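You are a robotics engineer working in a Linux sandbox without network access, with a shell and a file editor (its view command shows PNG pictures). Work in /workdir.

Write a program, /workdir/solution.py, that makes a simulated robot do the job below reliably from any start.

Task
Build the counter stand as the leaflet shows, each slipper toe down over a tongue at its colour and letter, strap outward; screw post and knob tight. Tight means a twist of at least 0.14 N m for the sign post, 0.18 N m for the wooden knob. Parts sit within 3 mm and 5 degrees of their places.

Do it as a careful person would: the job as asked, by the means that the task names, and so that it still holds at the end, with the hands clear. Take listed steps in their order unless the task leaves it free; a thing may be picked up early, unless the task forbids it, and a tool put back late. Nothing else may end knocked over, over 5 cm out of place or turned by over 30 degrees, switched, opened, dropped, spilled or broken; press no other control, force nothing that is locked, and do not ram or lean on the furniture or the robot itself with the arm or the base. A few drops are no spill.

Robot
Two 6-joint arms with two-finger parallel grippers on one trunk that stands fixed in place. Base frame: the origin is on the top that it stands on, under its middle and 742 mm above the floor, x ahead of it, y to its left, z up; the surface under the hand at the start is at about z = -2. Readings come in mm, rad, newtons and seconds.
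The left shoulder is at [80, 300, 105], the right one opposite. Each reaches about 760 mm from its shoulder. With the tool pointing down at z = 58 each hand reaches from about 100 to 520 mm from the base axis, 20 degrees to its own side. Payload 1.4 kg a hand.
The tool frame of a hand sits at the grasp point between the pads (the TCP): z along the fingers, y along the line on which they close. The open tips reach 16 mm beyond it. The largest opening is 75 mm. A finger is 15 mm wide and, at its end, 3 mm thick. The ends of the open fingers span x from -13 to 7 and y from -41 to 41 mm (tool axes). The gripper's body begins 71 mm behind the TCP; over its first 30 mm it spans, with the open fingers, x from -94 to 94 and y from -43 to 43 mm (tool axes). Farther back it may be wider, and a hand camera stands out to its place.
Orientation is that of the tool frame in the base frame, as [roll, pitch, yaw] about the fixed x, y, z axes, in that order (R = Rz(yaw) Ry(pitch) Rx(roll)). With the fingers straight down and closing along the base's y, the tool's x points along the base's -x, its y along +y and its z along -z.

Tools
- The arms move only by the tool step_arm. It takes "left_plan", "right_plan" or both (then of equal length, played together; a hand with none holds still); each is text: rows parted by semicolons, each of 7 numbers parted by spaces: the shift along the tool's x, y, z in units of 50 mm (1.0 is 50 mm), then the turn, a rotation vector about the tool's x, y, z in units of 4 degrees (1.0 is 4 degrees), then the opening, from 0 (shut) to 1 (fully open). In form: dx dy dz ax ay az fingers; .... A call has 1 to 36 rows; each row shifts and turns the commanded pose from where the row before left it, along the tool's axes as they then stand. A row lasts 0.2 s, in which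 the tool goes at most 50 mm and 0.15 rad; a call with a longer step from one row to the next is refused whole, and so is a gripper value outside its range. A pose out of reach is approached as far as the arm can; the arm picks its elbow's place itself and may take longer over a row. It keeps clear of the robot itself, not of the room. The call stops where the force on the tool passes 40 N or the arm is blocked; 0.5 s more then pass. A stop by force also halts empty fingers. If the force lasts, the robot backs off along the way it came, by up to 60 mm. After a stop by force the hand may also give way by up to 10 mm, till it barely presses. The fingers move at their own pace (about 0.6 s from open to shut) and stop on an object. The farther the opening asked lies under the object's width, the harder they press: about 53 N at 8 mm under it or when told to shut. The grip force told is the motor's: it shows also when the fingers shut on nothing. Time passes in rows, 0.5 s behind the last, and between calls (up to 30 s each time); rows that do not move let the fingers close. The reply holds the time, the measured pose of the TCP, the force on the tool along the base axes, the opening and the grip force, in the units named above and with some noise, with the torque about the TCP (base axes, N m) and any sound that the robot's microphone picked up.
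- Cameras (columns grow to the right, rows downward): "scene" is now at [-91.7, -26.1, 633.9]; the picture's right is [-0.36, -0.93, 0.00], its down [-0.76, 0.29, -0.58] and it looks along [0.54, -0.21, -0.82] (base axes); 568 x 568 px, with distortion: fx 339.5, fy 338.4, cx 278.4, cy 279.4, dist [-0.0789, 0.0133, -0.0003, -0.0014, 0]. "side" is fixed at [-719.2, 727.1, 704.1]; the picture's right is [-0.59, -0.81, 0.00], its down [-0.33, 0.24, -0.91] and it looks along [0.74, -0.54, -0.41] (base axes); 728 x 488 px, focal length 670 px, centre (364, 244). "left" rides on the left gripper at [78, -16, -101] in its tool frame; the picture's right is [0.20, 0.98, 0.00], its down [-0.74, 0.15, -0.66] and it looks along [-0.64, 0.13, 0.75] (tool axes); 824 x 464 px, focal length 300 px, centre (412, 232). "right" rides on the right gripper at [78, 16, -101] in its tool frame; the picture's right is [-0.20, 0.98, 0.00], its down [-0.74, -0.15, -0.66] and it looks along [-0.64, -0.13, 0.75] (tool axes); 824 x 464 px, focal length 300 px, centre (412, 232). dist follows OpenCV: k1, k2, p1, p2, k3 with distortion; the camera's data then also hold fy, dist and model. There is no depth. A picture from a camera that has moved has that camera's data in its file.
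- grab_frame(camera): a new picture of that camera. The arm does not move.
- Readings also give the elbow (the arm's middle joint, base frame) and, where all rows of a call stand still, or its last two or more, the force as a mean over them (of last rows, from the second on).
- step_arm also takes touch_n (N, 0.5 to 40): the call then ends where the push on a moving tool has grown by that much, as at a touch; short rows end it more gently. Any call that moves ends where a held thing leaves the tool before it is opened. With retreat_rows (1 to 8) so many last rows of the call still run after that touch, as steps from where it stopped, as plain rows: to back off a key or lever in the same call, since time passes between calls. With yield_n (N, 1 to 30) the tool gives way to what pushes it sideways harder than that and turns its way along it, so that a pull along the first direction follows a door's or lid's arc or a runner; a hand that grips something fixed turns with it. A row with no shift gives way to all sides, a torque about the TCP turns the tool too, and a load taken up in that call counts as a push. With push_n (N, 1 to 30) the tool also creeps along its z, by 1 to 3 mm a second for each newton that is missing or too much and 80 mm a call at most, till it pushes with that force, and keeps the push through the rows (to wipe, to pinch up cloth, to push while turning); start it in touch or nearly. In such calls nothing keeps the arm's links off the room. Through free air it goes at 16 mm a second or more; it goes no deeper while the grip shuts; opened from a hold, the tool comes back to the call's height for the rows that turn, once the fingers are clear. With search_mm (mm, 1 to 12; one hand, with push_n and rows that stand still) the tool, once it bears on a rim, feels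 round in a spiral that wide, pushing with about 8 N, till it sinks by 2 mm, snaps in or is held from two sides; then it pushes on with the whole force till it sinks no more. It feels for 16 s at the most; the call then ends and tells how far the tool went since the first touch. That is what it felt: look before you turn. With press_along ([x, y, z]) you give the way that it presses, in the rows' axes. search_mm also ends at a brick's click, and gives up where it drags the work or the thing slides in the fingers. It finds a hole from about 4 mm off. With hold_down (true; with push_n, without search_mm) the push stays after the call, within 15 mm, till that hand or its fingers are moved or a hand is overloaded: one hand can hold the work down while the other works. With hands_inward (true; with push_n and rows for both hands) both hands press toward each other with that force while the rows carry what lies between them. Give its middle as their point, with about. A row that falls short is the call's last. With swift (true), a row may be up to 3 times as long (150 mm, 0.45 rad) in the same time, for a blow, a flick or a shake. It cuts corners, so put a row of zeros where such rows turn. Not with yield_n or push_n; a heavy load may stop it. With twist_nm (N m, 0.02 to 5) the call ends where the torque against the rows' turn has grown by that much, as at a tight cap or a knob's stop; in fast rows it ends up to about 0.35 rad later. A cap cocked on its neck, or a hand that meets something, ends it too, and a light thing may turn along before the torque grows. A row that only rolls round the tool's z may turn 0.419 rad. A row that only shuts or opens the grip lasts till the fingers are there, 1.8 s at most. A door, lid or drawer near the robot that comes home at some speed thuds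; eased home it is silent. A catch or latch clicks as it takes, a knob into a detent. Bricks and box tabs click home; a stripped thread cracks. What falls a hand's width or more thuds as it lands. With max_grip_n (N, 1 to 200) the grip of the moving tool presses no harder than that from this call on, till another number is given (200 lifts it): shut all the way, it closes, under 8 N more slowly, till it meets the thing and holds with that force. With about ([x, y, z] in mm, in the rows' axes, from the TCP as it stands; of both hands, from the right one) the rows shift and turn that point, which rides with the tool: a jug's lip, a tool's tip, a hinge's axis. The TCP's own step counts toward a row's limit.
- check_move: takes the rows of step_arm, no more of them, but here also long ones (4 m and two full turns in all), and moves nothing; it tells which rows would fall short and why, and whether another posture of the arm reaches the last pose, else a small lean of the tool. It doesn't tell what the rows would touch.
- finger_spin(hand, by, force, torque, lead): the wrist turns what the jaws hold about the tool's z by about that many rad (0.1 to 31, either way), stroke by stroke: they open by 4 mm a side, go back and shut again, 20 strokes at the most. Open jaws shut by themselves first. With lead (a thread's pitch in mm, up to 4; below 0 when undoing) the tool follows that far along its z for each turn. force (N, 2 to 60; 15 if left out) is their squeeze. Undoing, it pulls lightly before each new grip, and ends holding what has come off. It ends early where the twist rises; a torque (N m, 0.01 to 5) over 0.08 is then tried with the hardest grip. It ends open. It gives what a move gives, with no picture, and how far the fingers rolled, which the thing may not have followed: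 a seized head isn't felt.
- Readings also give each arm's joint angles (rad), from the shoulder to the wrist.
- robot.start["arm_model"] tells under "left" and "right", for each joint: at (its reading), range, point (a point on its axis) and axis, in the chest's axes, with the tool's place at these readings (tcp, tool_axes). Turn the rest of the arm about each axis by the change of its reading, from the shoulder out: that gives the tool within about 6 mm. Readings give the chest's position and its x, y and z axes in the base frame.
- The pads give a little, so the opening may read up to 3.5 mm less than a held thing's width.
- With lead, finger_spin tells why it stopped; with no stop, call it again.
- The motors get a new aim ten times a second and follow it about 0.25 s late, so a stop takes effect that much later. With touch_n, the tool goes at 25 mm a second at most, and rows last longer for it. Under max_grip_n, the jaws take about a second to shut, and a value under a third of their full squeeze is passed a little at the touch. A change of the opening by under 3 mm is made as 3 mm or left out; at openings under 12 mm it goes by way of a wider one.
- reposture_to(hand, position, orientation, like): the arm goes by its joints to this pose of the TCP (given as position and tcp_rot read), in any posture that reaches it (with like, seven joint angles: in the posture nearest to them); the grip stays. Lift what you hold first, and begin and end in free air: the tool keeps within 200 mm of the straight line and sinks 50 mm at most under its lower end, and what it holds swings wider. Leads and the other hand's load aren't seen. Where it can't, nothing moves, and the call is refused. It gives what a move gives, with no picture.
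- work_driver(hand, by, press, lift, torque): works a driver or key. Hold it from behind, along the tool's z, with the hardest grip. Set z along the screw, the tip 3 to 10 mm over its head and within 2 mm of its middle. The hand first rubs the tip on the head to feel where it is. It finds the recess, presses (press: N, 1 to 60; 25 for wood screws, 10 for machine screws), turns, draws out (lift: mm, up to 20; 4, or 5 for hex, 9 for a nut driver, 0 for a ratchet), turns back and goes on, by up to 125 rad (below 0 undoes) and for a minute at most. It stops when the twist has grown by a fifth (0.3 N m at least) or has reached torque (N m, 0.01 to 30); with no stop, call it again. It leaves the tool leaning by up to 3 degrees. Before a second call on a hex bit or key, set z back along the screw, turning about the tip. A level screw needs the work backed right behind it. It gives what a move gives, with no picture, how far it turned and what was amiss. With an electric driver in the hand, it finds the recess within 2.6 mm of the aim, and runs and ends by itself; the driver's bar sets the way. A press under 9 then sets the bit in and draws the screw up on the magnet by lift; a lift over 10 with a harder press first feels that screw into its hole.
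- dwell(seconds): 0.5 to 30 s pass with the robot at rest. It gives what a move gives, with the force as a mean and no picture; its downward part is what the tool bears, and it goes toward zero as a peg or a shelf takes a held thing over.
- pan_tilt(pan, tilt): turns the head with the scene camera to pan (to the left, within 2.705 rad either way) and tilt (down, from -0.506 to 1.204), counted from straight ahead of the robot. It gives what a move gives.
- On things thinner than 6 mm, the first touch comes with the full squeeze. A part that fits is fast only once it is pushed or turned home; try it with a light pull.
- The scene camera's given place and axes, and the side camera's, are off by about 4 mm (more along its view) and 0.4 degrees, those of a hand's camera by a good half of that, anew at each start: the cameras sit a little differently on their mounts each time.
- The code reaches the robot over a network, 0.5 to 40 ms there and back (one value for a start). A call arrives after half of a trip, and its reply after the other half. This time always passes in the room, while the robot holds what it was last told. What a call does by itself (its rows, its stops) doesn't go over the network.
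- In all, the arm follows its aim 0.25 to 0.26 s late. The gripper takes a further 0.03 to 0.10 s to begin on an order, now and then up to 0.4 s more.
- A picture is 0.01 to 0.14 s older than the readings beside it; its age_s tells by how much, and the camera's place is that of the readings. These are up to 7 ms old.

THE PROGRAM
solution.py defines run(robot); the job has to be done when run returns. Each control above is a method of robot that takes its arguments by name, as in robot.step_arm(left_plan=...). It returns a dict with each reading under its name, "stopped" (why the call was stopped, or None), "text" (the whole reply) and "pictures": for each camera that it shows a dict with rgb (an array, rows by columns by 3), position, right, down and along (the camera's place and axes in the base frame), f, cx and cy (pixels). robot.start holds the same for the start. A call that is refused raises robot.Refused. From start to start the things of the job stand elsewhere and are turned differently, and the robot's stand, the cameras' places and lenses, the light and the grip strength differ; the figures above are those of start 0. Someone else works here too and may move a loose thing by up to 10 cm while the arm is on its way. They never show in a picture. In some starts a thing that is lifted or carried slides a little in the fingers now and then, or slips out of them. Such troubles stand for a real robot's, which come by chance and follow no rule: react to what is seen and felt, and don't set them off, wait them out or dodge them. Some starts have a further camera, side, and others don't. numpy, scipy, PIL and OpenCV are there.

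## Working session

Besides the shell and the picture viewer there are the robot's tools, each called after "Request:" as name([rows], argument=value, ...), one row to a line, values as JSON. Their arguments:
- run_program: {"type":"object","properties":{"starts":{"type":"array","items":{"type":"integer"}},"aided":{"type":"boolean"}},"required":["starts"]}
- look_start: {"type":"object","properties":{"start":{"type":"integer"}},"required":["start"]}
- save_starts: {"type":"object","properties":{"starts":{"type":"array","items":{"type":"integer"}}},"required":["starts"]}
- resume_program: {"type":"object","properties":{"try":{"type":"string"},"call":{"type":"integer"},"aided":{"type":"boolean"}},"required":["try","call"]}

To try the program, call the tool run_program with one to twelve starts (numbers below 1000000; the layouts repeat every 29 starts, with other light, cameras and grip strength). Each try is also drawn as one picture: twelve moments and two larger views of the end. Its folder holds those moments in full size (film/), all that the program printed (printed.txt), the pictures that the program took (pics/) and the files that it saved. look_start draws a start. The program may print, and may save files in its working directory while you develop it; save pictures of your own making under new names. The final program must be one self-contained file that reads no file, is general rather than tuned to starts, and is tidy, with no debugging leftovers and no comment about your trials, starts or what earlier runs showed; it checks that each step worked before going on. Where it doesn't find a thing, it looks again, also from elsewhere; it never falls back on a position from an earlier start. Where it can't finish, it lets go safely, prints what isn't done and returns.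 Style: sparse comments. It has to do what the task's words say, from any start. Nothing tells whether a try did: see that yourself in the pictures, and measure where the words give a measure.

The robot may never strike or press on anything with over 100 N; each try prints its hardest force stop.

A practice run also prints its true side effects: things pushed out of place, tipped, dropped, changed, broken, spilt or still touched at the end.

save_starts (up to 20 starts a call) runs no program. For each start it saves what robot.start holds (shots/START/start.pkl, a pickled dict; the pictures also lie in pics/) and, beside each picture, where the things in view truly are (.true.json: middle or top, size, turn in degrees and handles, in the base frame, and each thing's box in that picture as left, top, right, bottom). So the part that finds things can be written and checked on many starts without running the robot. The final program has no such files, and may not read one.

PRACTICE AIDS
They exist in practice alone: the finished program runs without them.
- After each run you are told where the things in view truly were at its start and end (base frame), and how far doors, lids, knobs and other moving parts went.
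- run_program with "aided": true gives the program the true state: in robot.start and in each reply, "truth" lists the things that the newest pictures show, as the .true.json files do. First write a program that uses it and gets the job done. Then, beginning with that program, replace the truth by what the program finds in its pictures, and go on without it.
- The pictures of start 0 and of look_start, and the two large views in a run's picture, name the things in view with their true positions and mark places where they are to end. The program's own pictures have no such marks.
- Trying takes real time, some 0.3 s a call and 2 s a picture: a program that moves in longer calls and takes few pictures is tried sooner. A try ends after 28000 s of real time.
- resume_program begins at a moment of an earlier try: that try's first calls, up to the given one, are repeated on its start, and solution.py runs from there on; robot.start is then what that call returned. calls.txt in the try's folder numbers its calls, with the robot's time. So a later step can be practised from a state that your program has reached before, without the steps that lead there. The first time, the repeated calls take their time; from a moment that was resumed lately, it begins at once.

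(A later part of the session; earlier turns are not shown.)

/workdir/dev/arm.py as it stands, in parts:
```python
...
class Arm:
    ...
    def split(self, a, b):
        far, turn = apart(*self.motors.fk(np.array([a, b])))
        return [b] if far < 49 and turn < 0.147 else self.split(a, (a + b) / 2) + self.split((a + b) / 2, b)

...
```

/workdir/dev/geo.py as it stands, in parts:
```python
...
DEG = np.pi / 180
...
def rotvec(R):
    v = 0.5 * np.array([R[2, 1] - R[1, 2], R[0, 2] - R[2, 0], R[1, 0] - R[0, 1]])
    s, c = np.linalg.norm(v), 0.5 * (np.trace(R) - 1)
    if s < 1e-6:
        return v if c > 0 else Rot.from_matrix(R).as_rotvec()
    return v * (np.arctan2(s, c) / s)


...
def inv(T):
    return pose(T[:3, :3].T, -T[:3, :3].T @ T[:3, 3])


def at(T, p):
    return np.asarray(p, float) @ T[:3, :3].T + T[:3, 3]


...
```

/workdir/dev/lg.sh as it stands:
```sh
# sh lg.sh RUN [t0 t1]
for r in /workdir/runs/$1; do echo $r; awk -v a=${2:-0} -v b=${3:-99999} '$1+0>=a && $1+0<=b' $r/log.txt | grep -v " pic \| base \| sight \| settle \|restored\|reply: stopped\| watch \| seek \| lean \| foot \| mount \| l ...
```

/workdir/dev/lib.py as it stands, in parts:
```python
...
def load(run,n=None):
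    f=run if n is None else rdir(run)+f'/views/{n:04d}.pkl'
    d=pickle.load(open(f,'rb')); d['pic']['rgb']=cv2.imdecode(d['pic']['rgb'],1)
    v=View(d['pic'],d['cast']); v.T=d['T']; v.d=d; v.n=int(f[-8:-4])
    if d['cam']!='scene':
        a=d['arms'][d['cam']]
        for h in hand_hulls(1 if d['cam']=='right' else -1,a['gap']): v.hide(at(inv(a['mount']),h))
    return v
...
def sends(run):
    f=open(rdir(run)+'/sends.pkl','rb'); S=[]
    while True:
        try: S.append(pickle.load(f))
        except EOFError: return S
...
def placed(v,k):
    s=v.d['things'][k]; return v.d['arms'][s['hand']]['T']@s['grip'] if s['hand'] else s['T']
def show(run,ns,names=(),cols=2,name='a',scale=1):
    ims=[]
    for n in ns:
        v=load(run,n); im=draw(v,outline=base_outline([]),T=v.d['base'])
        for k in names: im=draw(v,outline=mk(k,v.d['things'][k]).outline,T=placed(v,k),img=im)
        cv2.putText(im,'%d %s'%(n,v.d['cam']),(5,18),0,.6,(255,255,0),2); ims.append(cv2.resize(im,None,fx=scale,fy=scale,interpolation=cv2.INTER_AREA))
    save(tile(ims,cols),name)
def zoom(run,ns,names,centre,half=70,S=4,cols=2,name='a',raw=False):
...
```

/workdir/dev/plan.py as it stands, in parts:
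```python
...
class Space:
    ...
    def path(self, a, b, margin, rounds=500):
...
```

View /workdir/v/a.jpg

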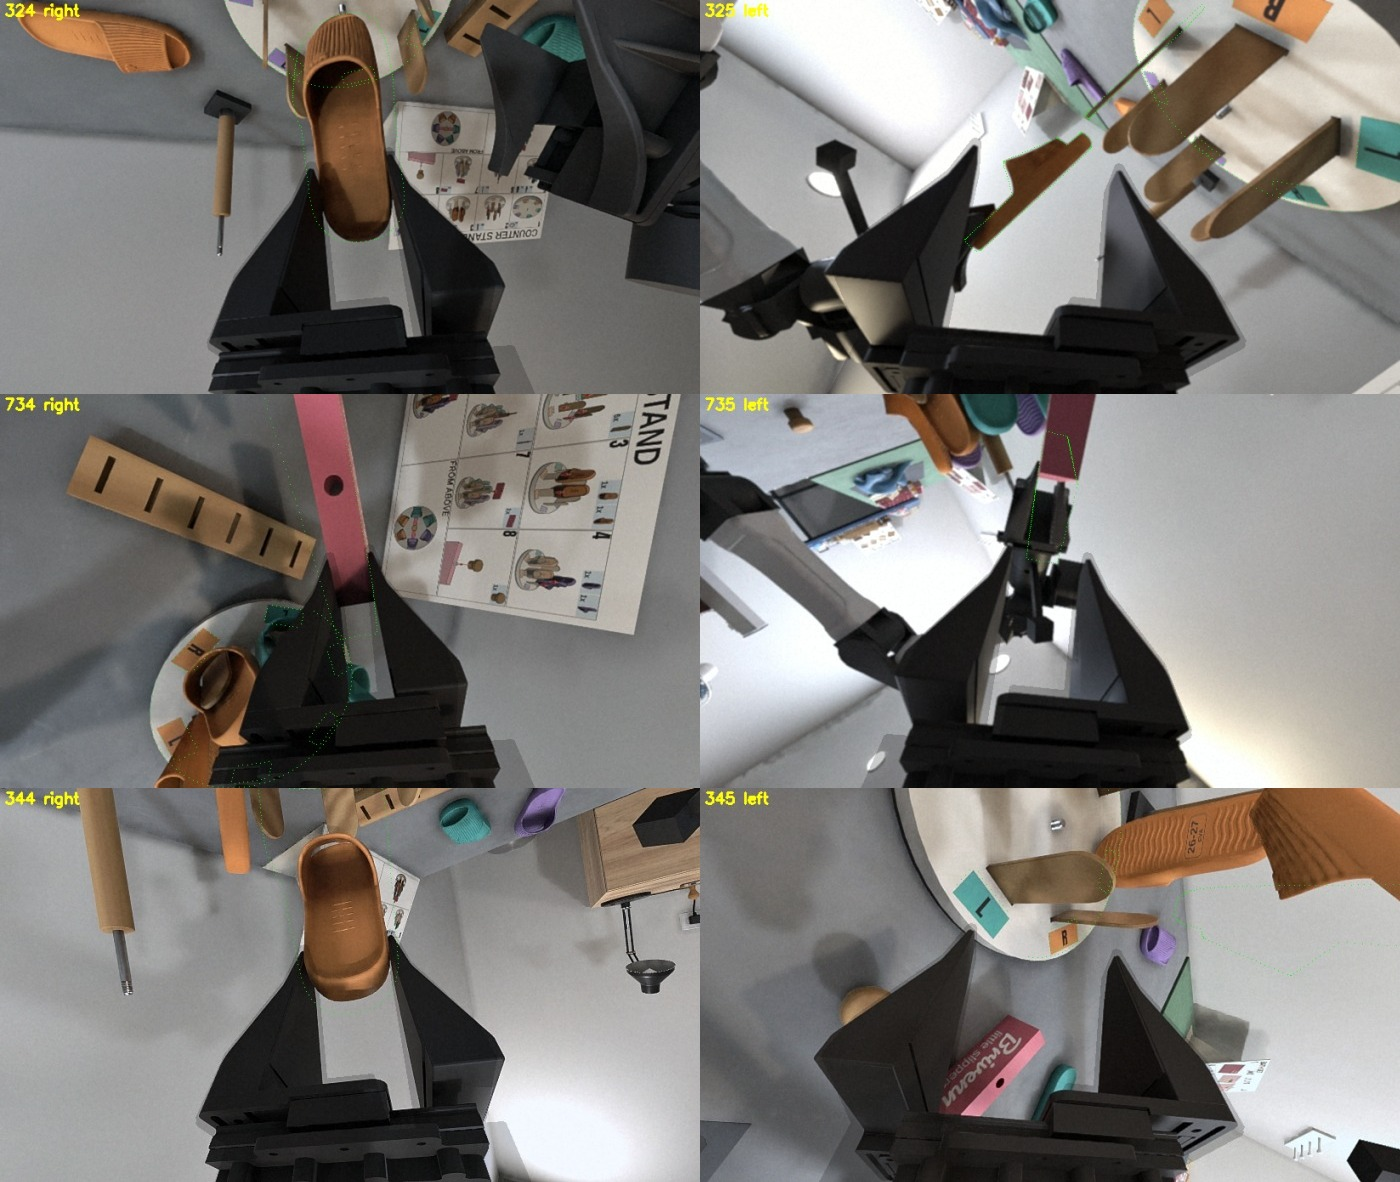

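```bash
cd /workdir/dev; python3 -c "
from lib import *
for s in (2,6,9,18):
    last=None; out=''
    for f in sorted(glob.glob(f'/workdir/runs/026_start{s}/views/*.pkl')):
        d=pickle.load(open(f,'rb'))
        if d['cam']!='left': continue
        for k,t in d['things'].items():
            if t['hand'] and 'slipper' in k:
                if (k,t['hand'])!=last: out+='\n%d %s %s y%.0f z%.0f %s:'%(s,k[:4],t['hand'][0],*inv(t['grip'])[1:3,3],'W' if abs(t['grip'][1,0])>.7 else 'T'); g0=t['grip']; last=(k,t['hand'])
                out+=' %.0f(%.0f)'%(d['arms'][t['hand']]['gap'],rotvec((t['grip']@inv(g0))[:3,:3])[1]/DEG)
    print(out)
"; grep -h "thread[ie]" ../runs/026_start18/log.txt | head -12; sed -n 1,96p see.py | sed -n '/^def agreement/,/^def seek_leaflet/p'
```

```text
2 oran l y22 z18 W: 52(0)
2 oran r y-57 z27 W: 40(0) 39(-0) 39(1)
2 oran r y-16 z22 W: 48(0) 48(-0) 48(-0)
2 purp r y-58 z23 W: 42(0)
2 purp l y-15 z12 W: 46(0) 46(-3)
2 purp r y-61 z9 T: 14(0) 13(4) 13(5) 13(5)
2 purp l y-36 z18 W: 46(0)
2 purp r y-65 z8 T: 13(0) 13(1) 13(1) 13(1)
2 teal r y-15 z17 W: 50(0)
2 teal l y-56 z9 T: 11(0) 11(-1) 11(-1) 11(-1)
2 teal l y-57 z18 W: 44(0) 44(1) 44(1)

6 oran l y19 z21 W: 54(0)
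6 oran r y-59 z7 T: 14(0) 14(-1) 14(-1) 14(-1)
6 oran l y23 z19 W: 53(0)
6 oran r y-35 z21 W: 44(0) 44(-0) 44(-0) 44(-0)
6 purp r y-58 z18 W: 45(0)
6 purp l y22 z11 W: 50(0) 50(-0)
6 purp r y-63 z7 T: 13(0) 13(-1) 13(-0) 13(-0)
6 purp l y-16 z19 W: 49(0)
6 purp r y40 z8 W: 50(0) 50(0)
6 purp l y-64 z10 T: 13(0) 13(5) 13(4) 13(-1)
6 teal r y-16 z18 W: 50(0)
6 teal l y-57 z9 T: 13(0) 13(-1) 13(-1) 13(-1)
6 teal l y-17 z18 W: 48(0)
6 teal r y-55 z7 T: 14(0) 14(0) 14(4) 17(4)

9 oran l y41 z19 W: 53(0)
9 oran r y-57 z9 T: 13(0) 13(2) 13(0) 13(0)
9 oran r y-58 z20 W: 44(0) 44(-0) 44(10) 44(10) 44(10)
9 purp l y-17 z20 W: 48(0)
9 purp r y-56 z9 W: 40(0) 40(4) 40(3) 52(3)
9 purp r y-17 z18 W: 50(0)
9 purp l y-58 z8 T: 12(0) 12(-3) 12(-4) 12(-3)
9 teal l y-37 z18 W: 46(0) 46(0) 46(1)
9 teal l y-58 z18 W: 44(0) 44(-0) 44(0)

18 oran l y-18 z22 W: 48(0)
18 oran r y-58 z9 T: 13(0) 13(9) 13(8) 13(7) 13(8) 13(8) 13(12) 13(12) 13(12) 13(13) 13(13) 13(12) 13(13) 13(13) 13(12) 13(14) 13(14) 13(14) 13(15) 13(12) 13(11)
18 oran l y23 z18 W: 53(0) 53(0) 53(0)
18 purp r y21 z20 W: 53(0)
18 purp l y-53 z7 W: 42(0) 42(5) 42(4) 53(4)
18 purp l y-61 z18 W: 45(0)
18 purp r y22 z9 W: 50(0) 50(1)
18 purp l y-66 z10 T: 13(0) 13(0) 13(0) 13(1)
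18 teal r y-16 z18 W: 50(0)
18 teal l y-58 z10 T: 13(0) 13(-1) 13(-1) 13(-1)
18 teal l y-58 z19 W: 45(0)
18 teal r y21 z9 W: 49(0) 49(-1)
18 teal l y-56 z11 T: 13(0) 13(1) 13(1) 13(1)
 551.3 threading [7.5 -20.9 2.0] [0.7 1.5 4.0]
 551.3 threaded [9.4 -21.0 3.4]
 562.1 threading [7.9 -20.8 1.1] [0.8 0.6 3.4]
 562.1 threaded [5.3 -19.5 2.4]
 572.6 threading [5.4 -18.0 0.9] [-0.7 -0.1 3.7]
 572.6 threaded [8.9 -18.9 0.3]
 583.3 threading [5.1 -18.1 1.3] [1.9 4.2 2.6]
 583.3 threaded [6.9 -18.5 0.9]
 594.0 threading [5.1 -18.2 1.5] [1.0 0.3 3.1]
 594.0 threaded [6.3 -18.4 1.4]
 606.7 threading [5.3 -18.3 1.7] [0.8 -0.8 3.4]
 606.7 threaded [3.7 -17.5 2.3]
def agreement(view, thing, T, evidence, slide=0):
    """How well the silhouette covers the evidence when it may slide by so many pixels, and the pose where it does."""
    weights, lo = stencil(view, thing, T)
    size = np.array(weights.shape[::-1]) + 2 * slide
    window = cv2.warpAffine(evidence, np.column_stack([np.eye(2), slide - lo]), tuple(size.tolist()), flags=cv2.INTER_NEAREST)
    _, peak, _, where = cv2.minMaxLoc(cv2.matchTemplate(window, weights, cv2.TM_CCORR))
    middle = at(T, thing.middle)
    return peak, shifted(T, view.on_level(view.project(middle) + where - slide, middle[2])[0] - middle)


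def guesses(view, thing, evidence, rests, level):
    """Poses at which the thing would explain a patch of its colour, best first."""
    count, _, stats, middles = cv2.connectedComponentsWithStats(cv2.medianBlur((evidence > 0.2).astype(np.uint8), 3))
    found = []
    for k in 1 + np.argsort(-stats[1:, 4])[:8]:
        p = view.on_level(middles[k], level(np.zeros(3)) + 20)[0]
        for rest in rests:
            z = level(p) + at(rest, thing.middle)[2]
            spot = view.on_level(middles[k], z)[0]
            for turn in np.arange(0, 1 if thing.swings and abs(rest[2, 2]) > 0.99 else 360, 12) * DEG:
                T = pose(rz(turn) @ rest[:3, :3], spot) @ pose(p=-thing.middle)
                weights = stencil(view, thing, T)[0]
                if stats[k, 4] < 0.1 * (weights > 0).sum():
                    break
                peak, T = agreement(view, thing, T, evidence, int(max(*weights.shape, *stats[k, 2:4])) // 2)
                found.append(agreement(view, thing, T, evidence, 3) if peak > 0.15 else (peak, T))
    return sorted((f for f in found if f[0] > 0.2), key=lambda f: -f[0])
```

```bash
cd /workdir/dev; ls -d ../runs/023*; python3 -c "
from lib import *
for r in sorted(glob.glob('/workdir/runs/023*'))[:2]:
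    S=sends(os.path.basename(r)); o=''
    import re
    for s in S:
        if 'max_grip_n' in s['o']: o+=' %s%g:%.1f/%s'%(s['arm'][0],s['o']['max_grip_n'],s['gap'],re.search(s['arm']+r'_finger_force: (\S+)',s['text'])[1])
    print(o[:1500])
"; awk '$1+0>=540 && $1+0<=575' ../runs/026_start18/log.txt | grep " pic " | awk '{printf "%s ",$3}'
```

```text
../runs/023_start6
308 309 311 312 314 315 318 319 321 322 325 326 328 329 Traceback (most recent call last):
  File "<string>", line 4, in <module>
    S=sends(os.path.basename(r)); o=''
  File "/workdir/dev/lib.py", line 41, in sends
    f=open(rdir(run)+'/sends.pkl','rb'); S=[]
FileNotFoundError: [Errno 2] No such file or directory: '/workdir/runs/023_start6/sends.pkl'
```

```bash
cd /workdir/dev; ls ../runs/023_start6; cut -c1-160 ../runs/023_start6/log.txt | head -40; python3 -c "
from lib import *
k='orange slipper 1'; v=load('026_start18',314); t=min((n for n in v.d['things'] if 'tongue' in n),key=lambda n:np.linalg.norm((placed(v,n)-placed(v,k))[:2,3]))
zoom('026_start18',[311,312,314,315],[k,t],lambda v:at(placed(v,t),[0,0,135]),80,3)"
```

```text
calls.txt
film
film.png
pics
printed.txt
solution.py
x.jpgcut: ../runs/023_start6/log.txt: No such file or directory
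```

View /workdir/v/a.jpg

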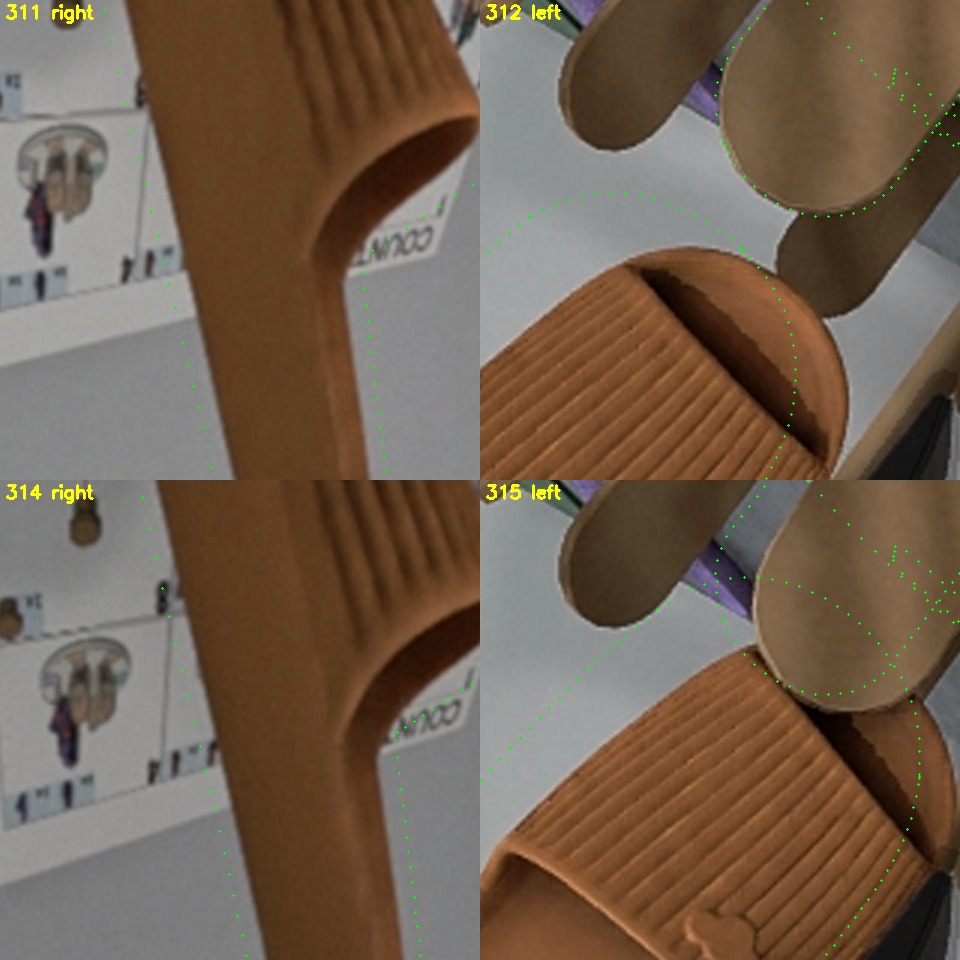

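```bash
cd /workdir/dev; awk '$1+0>=535 && $1+0<=565' ../runs/026_start18/log.txt | grep " sight oran\| base " | cut -c1-130 | head -24; cut -c1-260 ../runs/023_start6/printed.txt | head -14; sed -n '/^def stencil/,/^def agreement/p' see.py;  python3 -c "
from lib import *
show('026_start18',[311,312],['orange slipper 1'],scale=.8)"
```

```text
 543.1   base right False 0 0.00 [0.00 0.00 0.00 0.00 0.00 0.00 0.00] 1.69
 543.1   base left True 60 0.96 [-0.37 0.32 0.26 0.04 -0.04 -0.02 0.08] 0.86
 543.1   sight orange slipper 1 right True 63 0.85 23 [-0.0 0.9 1.0 1.3 -0.8 -0.6 0.1] 1.52
 543.1   sight orange slipper 1 left False 134 0.23 11 [0.1 -0.5 -0.1 -0.3 -0.0 -1.6 -0.1] 1.52
 543.1   sight orange slipper 1 right True 69 0.88 59 [-0.20 0.14 0.02 0.06 -0.17 -0.41 0.04] 0.03
 543.1   sight orange slipper 1 left False 130 0.24 10 [0.7 -0.4 0.1 -0.3 -0.3 -1.5 -0.1] 0.03
 545.3   base right False 0 0.00 [0.00 0.00 0.00 0.00 0.00 0.00 0.00] 0.03
 545.3   base left True 60 0.96 [-0.10 0.09 0.15 0.03 -0.05 -0.05 0.07] 0.75
 545.3   sight orange slipper 1 right True 69 0.83 10 [0.36 0.31 0.20 0.22 -0.25 -0.40 0.04] 0.81
 545.3   sight orange slipper 1 left False 143 0.21 9 [-0.45 -0.35 0.05 -0.05 -0.20 -0.56 -0.11] 0.81
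 545.3   sight orange slipper 1 right True 69 0.85 60 [-0.52 0.23 0.15 0.10 -0.11 -0.24 0.02] 0.02
 545.3   sight orange slipper 1 left False 140 0.20 11 [0.8 -0.4 0.0 -0.2 -0.3 -1.1 -0.0] 0.02
 551.3   base right False 0 0.00 [0.00 0.00 0.00 0.00 0.00 0.00 0.00] 0.02
 551.3   base left True 60 0.96 [-0.08 0.09 0.06 0.03 -0.04 -0.05 0.07] 0.49
 551.3   sight orange slipper 1 right True 69 0.83 10 [-0.68 0.52 0.24 0.14 -0.22 0.51 0.08] 0.97
 551.3   sight orange slipper 1 left False 97 0.18 9 [0.3 -2.3 0.7 -0.1 -0.1 -0.4 0.1] 0.97
 551.3   sight orange slipper 1 right True 68 0.85 60 [-0.29 0.08 0.11 -0.00 -0.19 -0.02 0.00] 0.01
 551.3   sight orange slipper 1 left False 97 0.18 10 [0.6 -2.3 0.6 -0.2 -0.0 -0.3 0.0] 0.01
 556.2   base right False 0 0.00 [0.00 0.00 0.00 0.00 0.00 0.00 0.00] 0.01
 556.2   base left True 60 0.96 [-0.05 0.08 0.06 0.02 -0.04 -0.05 0.07] 0.41
 556.2   sight orange slipper 1 right True 69 0.84 10 [-0.14 0.06 0.07 0.08 -0.05 0.18 0.03] 0.05
 556.2   sight orange slipper 1 left False 132 0.23 9 [0.6 -1.1 0.1 -0.1 -0.2 -0.7 -0.1] 0.05
 556.2   sight orange slipper 1 right True 69 0.85 60 [-0.16 0.01 0.04 0.03 -0.03 0.04 0.00] 0.00
 556.2   sight orange slipper 1 left False 132 0.23 10 [1.0 -1.0 0.0 -0.2 -0.2 -0.9 -0.1] 0.00
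right 0 {'max_grip_n': 5.5} t 967.3 L 13.8 8.0 R 59.7 8.2 
right 0 {'max_grip_n': 5.5} t 968.0 L 14.0 8.7 R 59.7 8.2 
right 0 {'max_grip_n': 5.5} t 968.7 L 14.0 8.7 R 59.7 7.8 
right 0 {'max_grip_n': 9} t 969.9 L 14.0 8.6 R 59.4 6.3 
right 0 {'max_grip_n': 14} t 971.2 L 15.4 6.3 R 54.8 5.0 
left 0 {'max_grip_n': 3} t 972.3 L 16.5 6.5 R 49.4 10.6 
left 0 {'max_grip_n': 1} t 973.5 L 17.3 6.4 R 47.5 8.3 
left 19 {} t 975.0 L 18.9 2.5 R 47.5 9.3 
left 23 {} t 976.3 L 23.0 0.0 R 47.5 9.1 
left 34 {} t 977.2 L 34.0 0.1 R 47.5 8.7 
right 0 {'max_grip_n': 25} t 978.4 L 34.0 0.1 R 42.4 22.0 
right 0 {'max_grip_n': 60} t 979.5 L 34.0 0.0 R 38.9 49.6 
right 0 {'max_grip_n': 14} t 980.6 L 34.0 0.0 R 43.2 16.9 
right 0 {'max_grip_n': 9} t 981.7 L 34.0 0.0 R 45.1 12.6 
def stencil(view, thing, T):
    """Weights of the pixels in and round the thing's silhouette, and the place of their corner in the picture."""
    loops = [view.project(at(T, P)) for colour, P in thing.pieces if colour]
    lo, hi = (np.clip(f(np.vstack(loops), 0), -150, [view.w + 150, view.h + 150]) for f in (np.min, np.max))
    rim = int(2 + (hi - lo).min() / 15)
    lo = lo.astype(int) - rim - 2
    inside = np.zeros((hi - lo + rim + 3).astype(int)[::-1], np.uint8)
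    for loop in loops:
        cv2.fillConvexPoly(inside, cv2.convexHull(np.clip((loop - lo) * 8, -3e4, 3e4).astype(np.int32)), 1, shift=3)
    weights = 1.6 * inside - 0.6 * cv2.dilate(inside, np.ones((2 * rim + 1,) * 2))
    return (weights / max(np.abs(weights).sum(), 1)).astype(np.float32), lo


def agreement(view, thing, T, evidence, slide=0):
```

View /workdir/v/a.jpg

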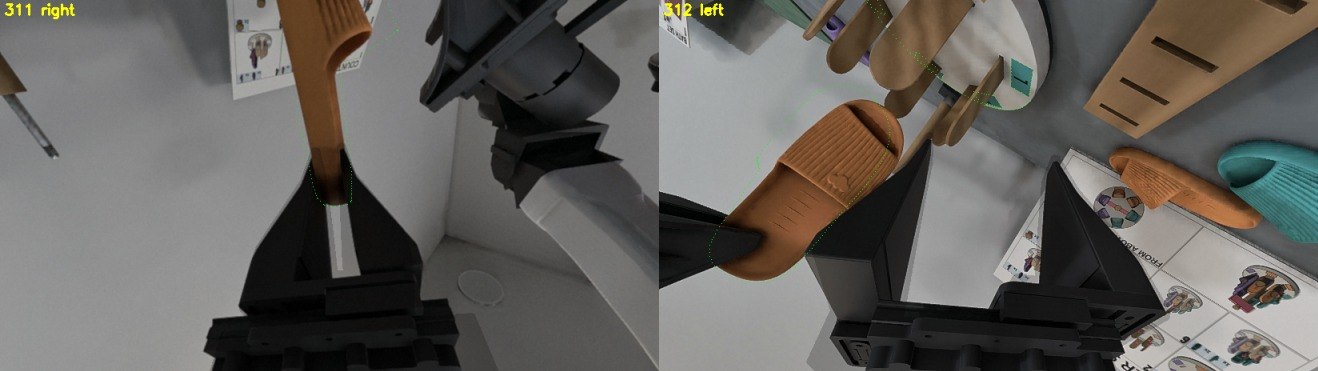

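```bash
cd /workdir/dev; sh lg.sh 026_start2 1440 1900 | grep -v "stroke\|CHECKP\|TRUE" | cut -c1-110;  sh lg.sh 026_start6 1440 1890 | grep -v "CHECKP\|TRUE" | sed 's/stopped in row [0-9]* the torque against/STOP/' | cut -c1-120 | awk '$2!="stroke" || /STOP/ || (n++%4==0)'
```

```text
/workdir/runs/026_start2
1441.5 MOUNTED sign [0.0 0.3 0.4 -0.4 -0.5 1.3]
1441.5 sign off -29.78
1450.5 closed 19.60 20 58.20 [0.20 0.92 -0.47] [0.61 0.41 -0.45 -0.02 0.14 0.14]
1456.5 MOUNTED sign [1.0 -0.3 -0.2 0.1 0.0 0.1]
1456.5 sign off -14.75
1462.4 DESYNC left [-8.8 9.6 -65.9 46.9 14.0 24.4] 14.03 0.03
1468.4 closed 19.40 20 58.20 [0.2 0.6 -2.4] [1.0 -0.0 -0.5 0.1 0.1 -0.3]
1473.9 MOUNTED sign [0.0 0.5 0.1 -0.2 -0.1 -2.1]
1473.9 sign off -2.90
1483.3 closed 19.40 20 58.20 [2.2 -0.6 -1.9] [0.59 -0.56 -0.17 -0.04 0.29 -0.32]
1488.0 MOUNTED sign [-0.0 0.1 0.1 -0.0 0.0 -2.7]
1488.0 sign off -2.73
1497.2 closed 19.20 20 58.20 [0.3 -1.5 -1.8] [0.0 -1.0 0.6 0.2 -0.1 -0.2]
1502.0 MOUNTED sign [0.1 -0.1 -0.1 0.1 0.0 -2.3]
1502.0 sign off -2.63
1509.9 closed 19.40 20 57.80 [1.6 -0.5 -0.0] [1.6 -0.6 0.0 0.0 0.4 -0.5]
1514.6 MOUNTED sign [0.2 0.1 0.3 -0.0 -0.0 -2.3]
1514.6 sign off -2.53
1522.5 closed 19.40 20 58.00 [1.6 -0.6 -1.0] [1.1 -0.1 -0.9 -0.0 0.4 -0.2]
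1527.2 MOUNTED sign [0.1 -0.0 -0.0 -0.1 0.0 -2.0]
1527.2 sign off -2.46
1534.9 closed 19.40 20 57.50 [1.5 -0.5 -0.7] [0.56 -0.18 -0.05 -0.03 0.09 -0.27]
1539.6 MOUNTED sign [0.0 -0.2 -0.1 0.1 -0.0 -2.2]
1539.6 TROUBLE the sign is not square to its place
1543.5 sign off -2.40
1552.7 closed 19.40 20 57.90 [1.2 -1.2 -0.3] [-0.92 -0.17 0.82 0.05 -0.22 0.03]
1557.4 MOUNTED sign [0.40 -0.33 0.43 0.19 0.21 -0.26]
1557.4 sign off -0.49
1560.2 TAKE knob right grasp 369 [0.0 0.0 22.0] [0.61 0.35 -0.71] 32 cost 4.49 0.00
1570.7 closed 30.20 32 58.30 [-1.1 -0.6 -2.3] [0.3 1.4 0.7 -0.3 -0.2 0.0]
1584.5 feel 1 3
1594.0 seat 0 [1.0 0.1 -3.0] [3.3 -1.0 5.2]
1594.0 seated? [0.6 0.0 -2.9]
1602.5 thread 12.00 -84.00 -0.94 0.52 [-3.7 -4.8 -6.1]
1610.0 SCREW right [-0.97 0.00 -0.26] -0.97 -6.00 -126.00 -51.00 247.50
1865.9 right stopped in row 7 the torque grew by the amount asked
1876.3 right stopped in row 13 the torque grew by the amount asked
1881.8 right stopped in row 3 the torque grew by the amount asked
1887.8 MOUNTED knob [0.06 0.63 0.61 -0.01 -0.01 0.00]
1887.8 MOUNTED sign [-0.82 -0.04 -0.04 -0.06 0.14 -0.58]
1893.6 END
/workdir/runs/026_start6
1446.0 feel 1 4
1455.3 seat 0 [-1.4 -1.8 -4.3] [1.8 -1.1 2.9]
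1455.3 seated? [0.1 0.1 -3.2]
1464.4 thread 30.00 -60.00 -1.06 0.44 [-6.0 -0.9 -8.7]
1471.5 SCREW left [-0.97 0.00 -0.26] -0.97 -60.00 -180.00 -150.00 247.50
1489.7 stroke 0.00 0.21 None 120.46 29.70 [0.00 -0.18 0.01] [-4.7 -2.5 0.6]
1511.9 left stopped in row 3 the torque grew by the amount asked
1533.5 stroke 0.83 0.21 None 19.93 29.40 [0.21 0.05 0.09] [-0.2 -3.0 2.7]
1538.6 left stopped in row 3 the torque grew by the amount asked
1561.6 left stopped in row 16 the torque grew by the amount asked
1568.2 MOUNTED knob [-0.7 -1.3 6.3 -0.0 0.0 0.0]
1568.2 TROUBLE the knob does not get tight
1568.2 SCREW left [-0.97 0.00 -0.26] -0.97 -60.00 -180.00 -150.00 246.26
1583.6 stroke 0.00 0.21 None 120.46 30.00 [0.02 -0.07 0.08] [-4.4 -5.5 -0.3]
1638.5 stroke 1.34 0.21 None 120.29 30.00 [0.06 -0.01 0.09] [-7.8 -7.4 -0.1]
1660.4 left stopped in row 3 the torque grew by the amount asked
1682.5 stroke 2.16 0.21 None 19.90 29.70 [0.17 0.12 0.00] [2.0 -3.7 3.2]
1687.5 left stopped in row 3 the torque grew by the amount asked
1715.1 left stopped in row 3 the torque grew by the amount asked
1715.1 stroke 2.32 0.21 stopped in row 3 the torque grew by the amount  8.76 30.00 [-0.08 -0.05 -0.12] [-1.3 6.7 -0.5]
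1755.8 stroke 2.82 0.21 None 119.69 29.70 [0.18 0.49 0.03] [-2.0 -5.0 0.0]
1791.5 left stopped in row 3 the torque grew by the amount asked
1802.8 stroke 3.97 0.26 None 24.71 30.00 [0.35 0.11 0.06] [2.7 -3.9 2.5]
1848.4 left stopped in row 14 the torque grew by the amount asked
1848.4 stroke 4.64 0.21 stopped in row 14 the torque grew by the amount 98.40 29.70 [0.01 -0.02 -0.25] [3.5 1.6 2.8]
1868.2 left stopped in row 4 the torque grew by the amount asked
1875.1 MOUNTED knob [-0.23 -0.52 -0.13 -0.01 0.01 0.03]
1875.1 MOUNTED sign [-0.8 -0.8 -0.1 0.2 -0.2 -2.5]
1886.3 DESYNC right [19.9 5.8 21.0 -25.5 14.9 9.5] 4.45 0.01
1887.1 END
```

```bash
cd /workdir/dev; for s in 2 6 9 18 3; do grep " stroke \|SCREW" ../runs/026_start$s/log.txt | python3 -c "
import sys,re
for l in sys.stdin:
    if 'SCREW' in l: print('\n$s',l.split()[2],l.split()[-4:-2],end=': '); continue
    v=re.findall(r'\[(.*?)\]',l); m=re.search(r'row (\d+)',l); print('%d%s'%(100*float(v[0].split()[2]),'(S%s)'%m[1] if m else ''),end=' ')
"; done; echo; for r in ../runs/02[2-6]*/log.txt; do grep " closed " $r | awk '$5>30{s+=$5;n++} END{if(n)printf "%.0f ",s/n}'; done; grep -h "MOUNTED \(sign\|knob\|post\)" ../runs/026_start{9,18,3}/log.txt
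```

```text
2 right ['-6.00', '-132.00']: 2 0 7 2 3 7 2 5 3 7 -16(S14) -19(S10) -22(S3) 
2 right ['-6.00', '-126.00']: 5 10 8 3 7 9 9 9 13 9 6 7 4 8 10 4 4 -15(S7) -4(S13) -17(S3) 
6 left ['-60.00', '-180.00']: 8 1 6 8 -4 8 5 5 2 5 7 -10(S12) -9(S3) -15(S3) 
6 left ['-60.00', '-180.00']: 1 10 -9(S3) 13 9 -10(S3) -9 11(S16) 
6 left ['-60.00', '-180.00']: 8 5 5 10 9 9 -9(S3) 9 0 -13(S3) 11 6 -12(S3) 6 5 10 3 6 2 -11(S3) 6 11 1 8 -25(S14) 35 9(S4) 
9 left ['-138.00', '-258.00']: 4 9 11 0 5 12 9 1 6 4 -1 -16(S12) 45 -19(S4) 
9 left ['-138.00', '-258.00']: 7 10 7 6 1 2 7 8 7 3 5 -1 7 6 -3 4 8 -18(S9) 25 36 -9(S3) 13(S4) 12(S6) 
18 left ['-36.00', '-162.00']: 6 5 3 7 4 4 7 -1 9 6 -3(S9) 0(S4) -5(S3) 
18 left ['-42.00', '-156.00']: 6 7 7 7 5 4 5 8 6 10 6 4 1 -1 4 4 11 6 -21(S4) -8(S6) -13(S5) 
18 left ['-42.00', '-156.00']: -15(S3) 2(S6) -15(S4) 
18 left ['-42.00', '-156.00']: -16(S2) -7(S4) -17(S3) 
3 right ['-186.00', '-312.00']: 4 1 0 6 0 4 7 3 3 0 -8(S17) -7(S8) -18(S3) 
3 right ['-192.00', '-306.00']: 9 2 8 4 5 10 7 8 6 7 5 6 9 7 7 7 7 5 -9(S5) -16(S11) -15(S3) 
60 50 51 52 52 60 50 52 53 58 51 56 52 52 1207.6 MOUNTED post [0.38 -0.36 -0.45 -0.00 0.00 -0.01]
1263.6 MOUNTED sign [0.6 -0.1 1.3 0.0 0.1 0.2]
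1602.9 MOUNTED knob [0.79 -0.15 0.55 0.01 0.01 -0.07]
1602.9 MOUNTED sign [-0.0 -0.1 0.1 0.0 0.1 -1.0]
1564.0 MOUNTED post [-0.4 -1.1 0.0 0.0 0.0 -0.0]
1629.8 MOUNTED sign [0.11 0.30 0.37 -0.05 0.25 -0.28]
1647.2 MOUNTED sign [0.56 0.31 0.21 -0.04 -0.12 -0.31]
1670.6 MOUNTED sign [0.55 0.01 -0.24 0.04 0.03 0.54]
1695.4 MOUNTED sign [-0.18 0.03 -0.25 -0.05 -0.00 0.29]
2058.3 MOUNTED knob [-0.52 0.33 0.37 -0.01 -0.00 0.00]
2058.3 MOUNTED sign [0.0 0.1 0.4 -0.1 0.1 -4.5]
2081.1 MOUNTED sign [-0.1 1.3 0.6 -0.1 0.1 -0.1]
2117.0 MOUNTED knob [-0.18 0.20 0.37 -0.01 -0.00 -0.00]
2117.0 MOUNTED sign [0.3 -0.7 -0.7 -0.1 -0.1 -1.9]
2139.9 MOUNTED sign [-0.10 -0.35 0.20 0.20 -0.08 -0.05]
2173.8 MOUNTED knob [-0.15 0.79 0.13 -0.01 0.00 -0.04]
2173.8 MOUNTED sign [0.3 -0.5 -0.5 -0.2 0.1 -2.2]
1267.4 MOUNTED post [-0.16 -0.51 -0.15 -0.01 0.03 0.01]
1321.3 MOUNTED sign [-0.1 0.4 1.7 0.3 0.1 0.5]
1334.8 MOUNTED sign [-0.27 -0.43 -0.18 -0.29 0.09 0.44]
1352.1 MOUNTED sign [0.33 0.27 -0.04 0.07 -0.17 0.22]
1710.1 MOUNTED knob [0.50 -0.33 0.65 0.01 0.00 -0.05]
1710.1 MOUNTED sign [0.27 -0.11 -0.40 -0.12 0.04 0.25]
```

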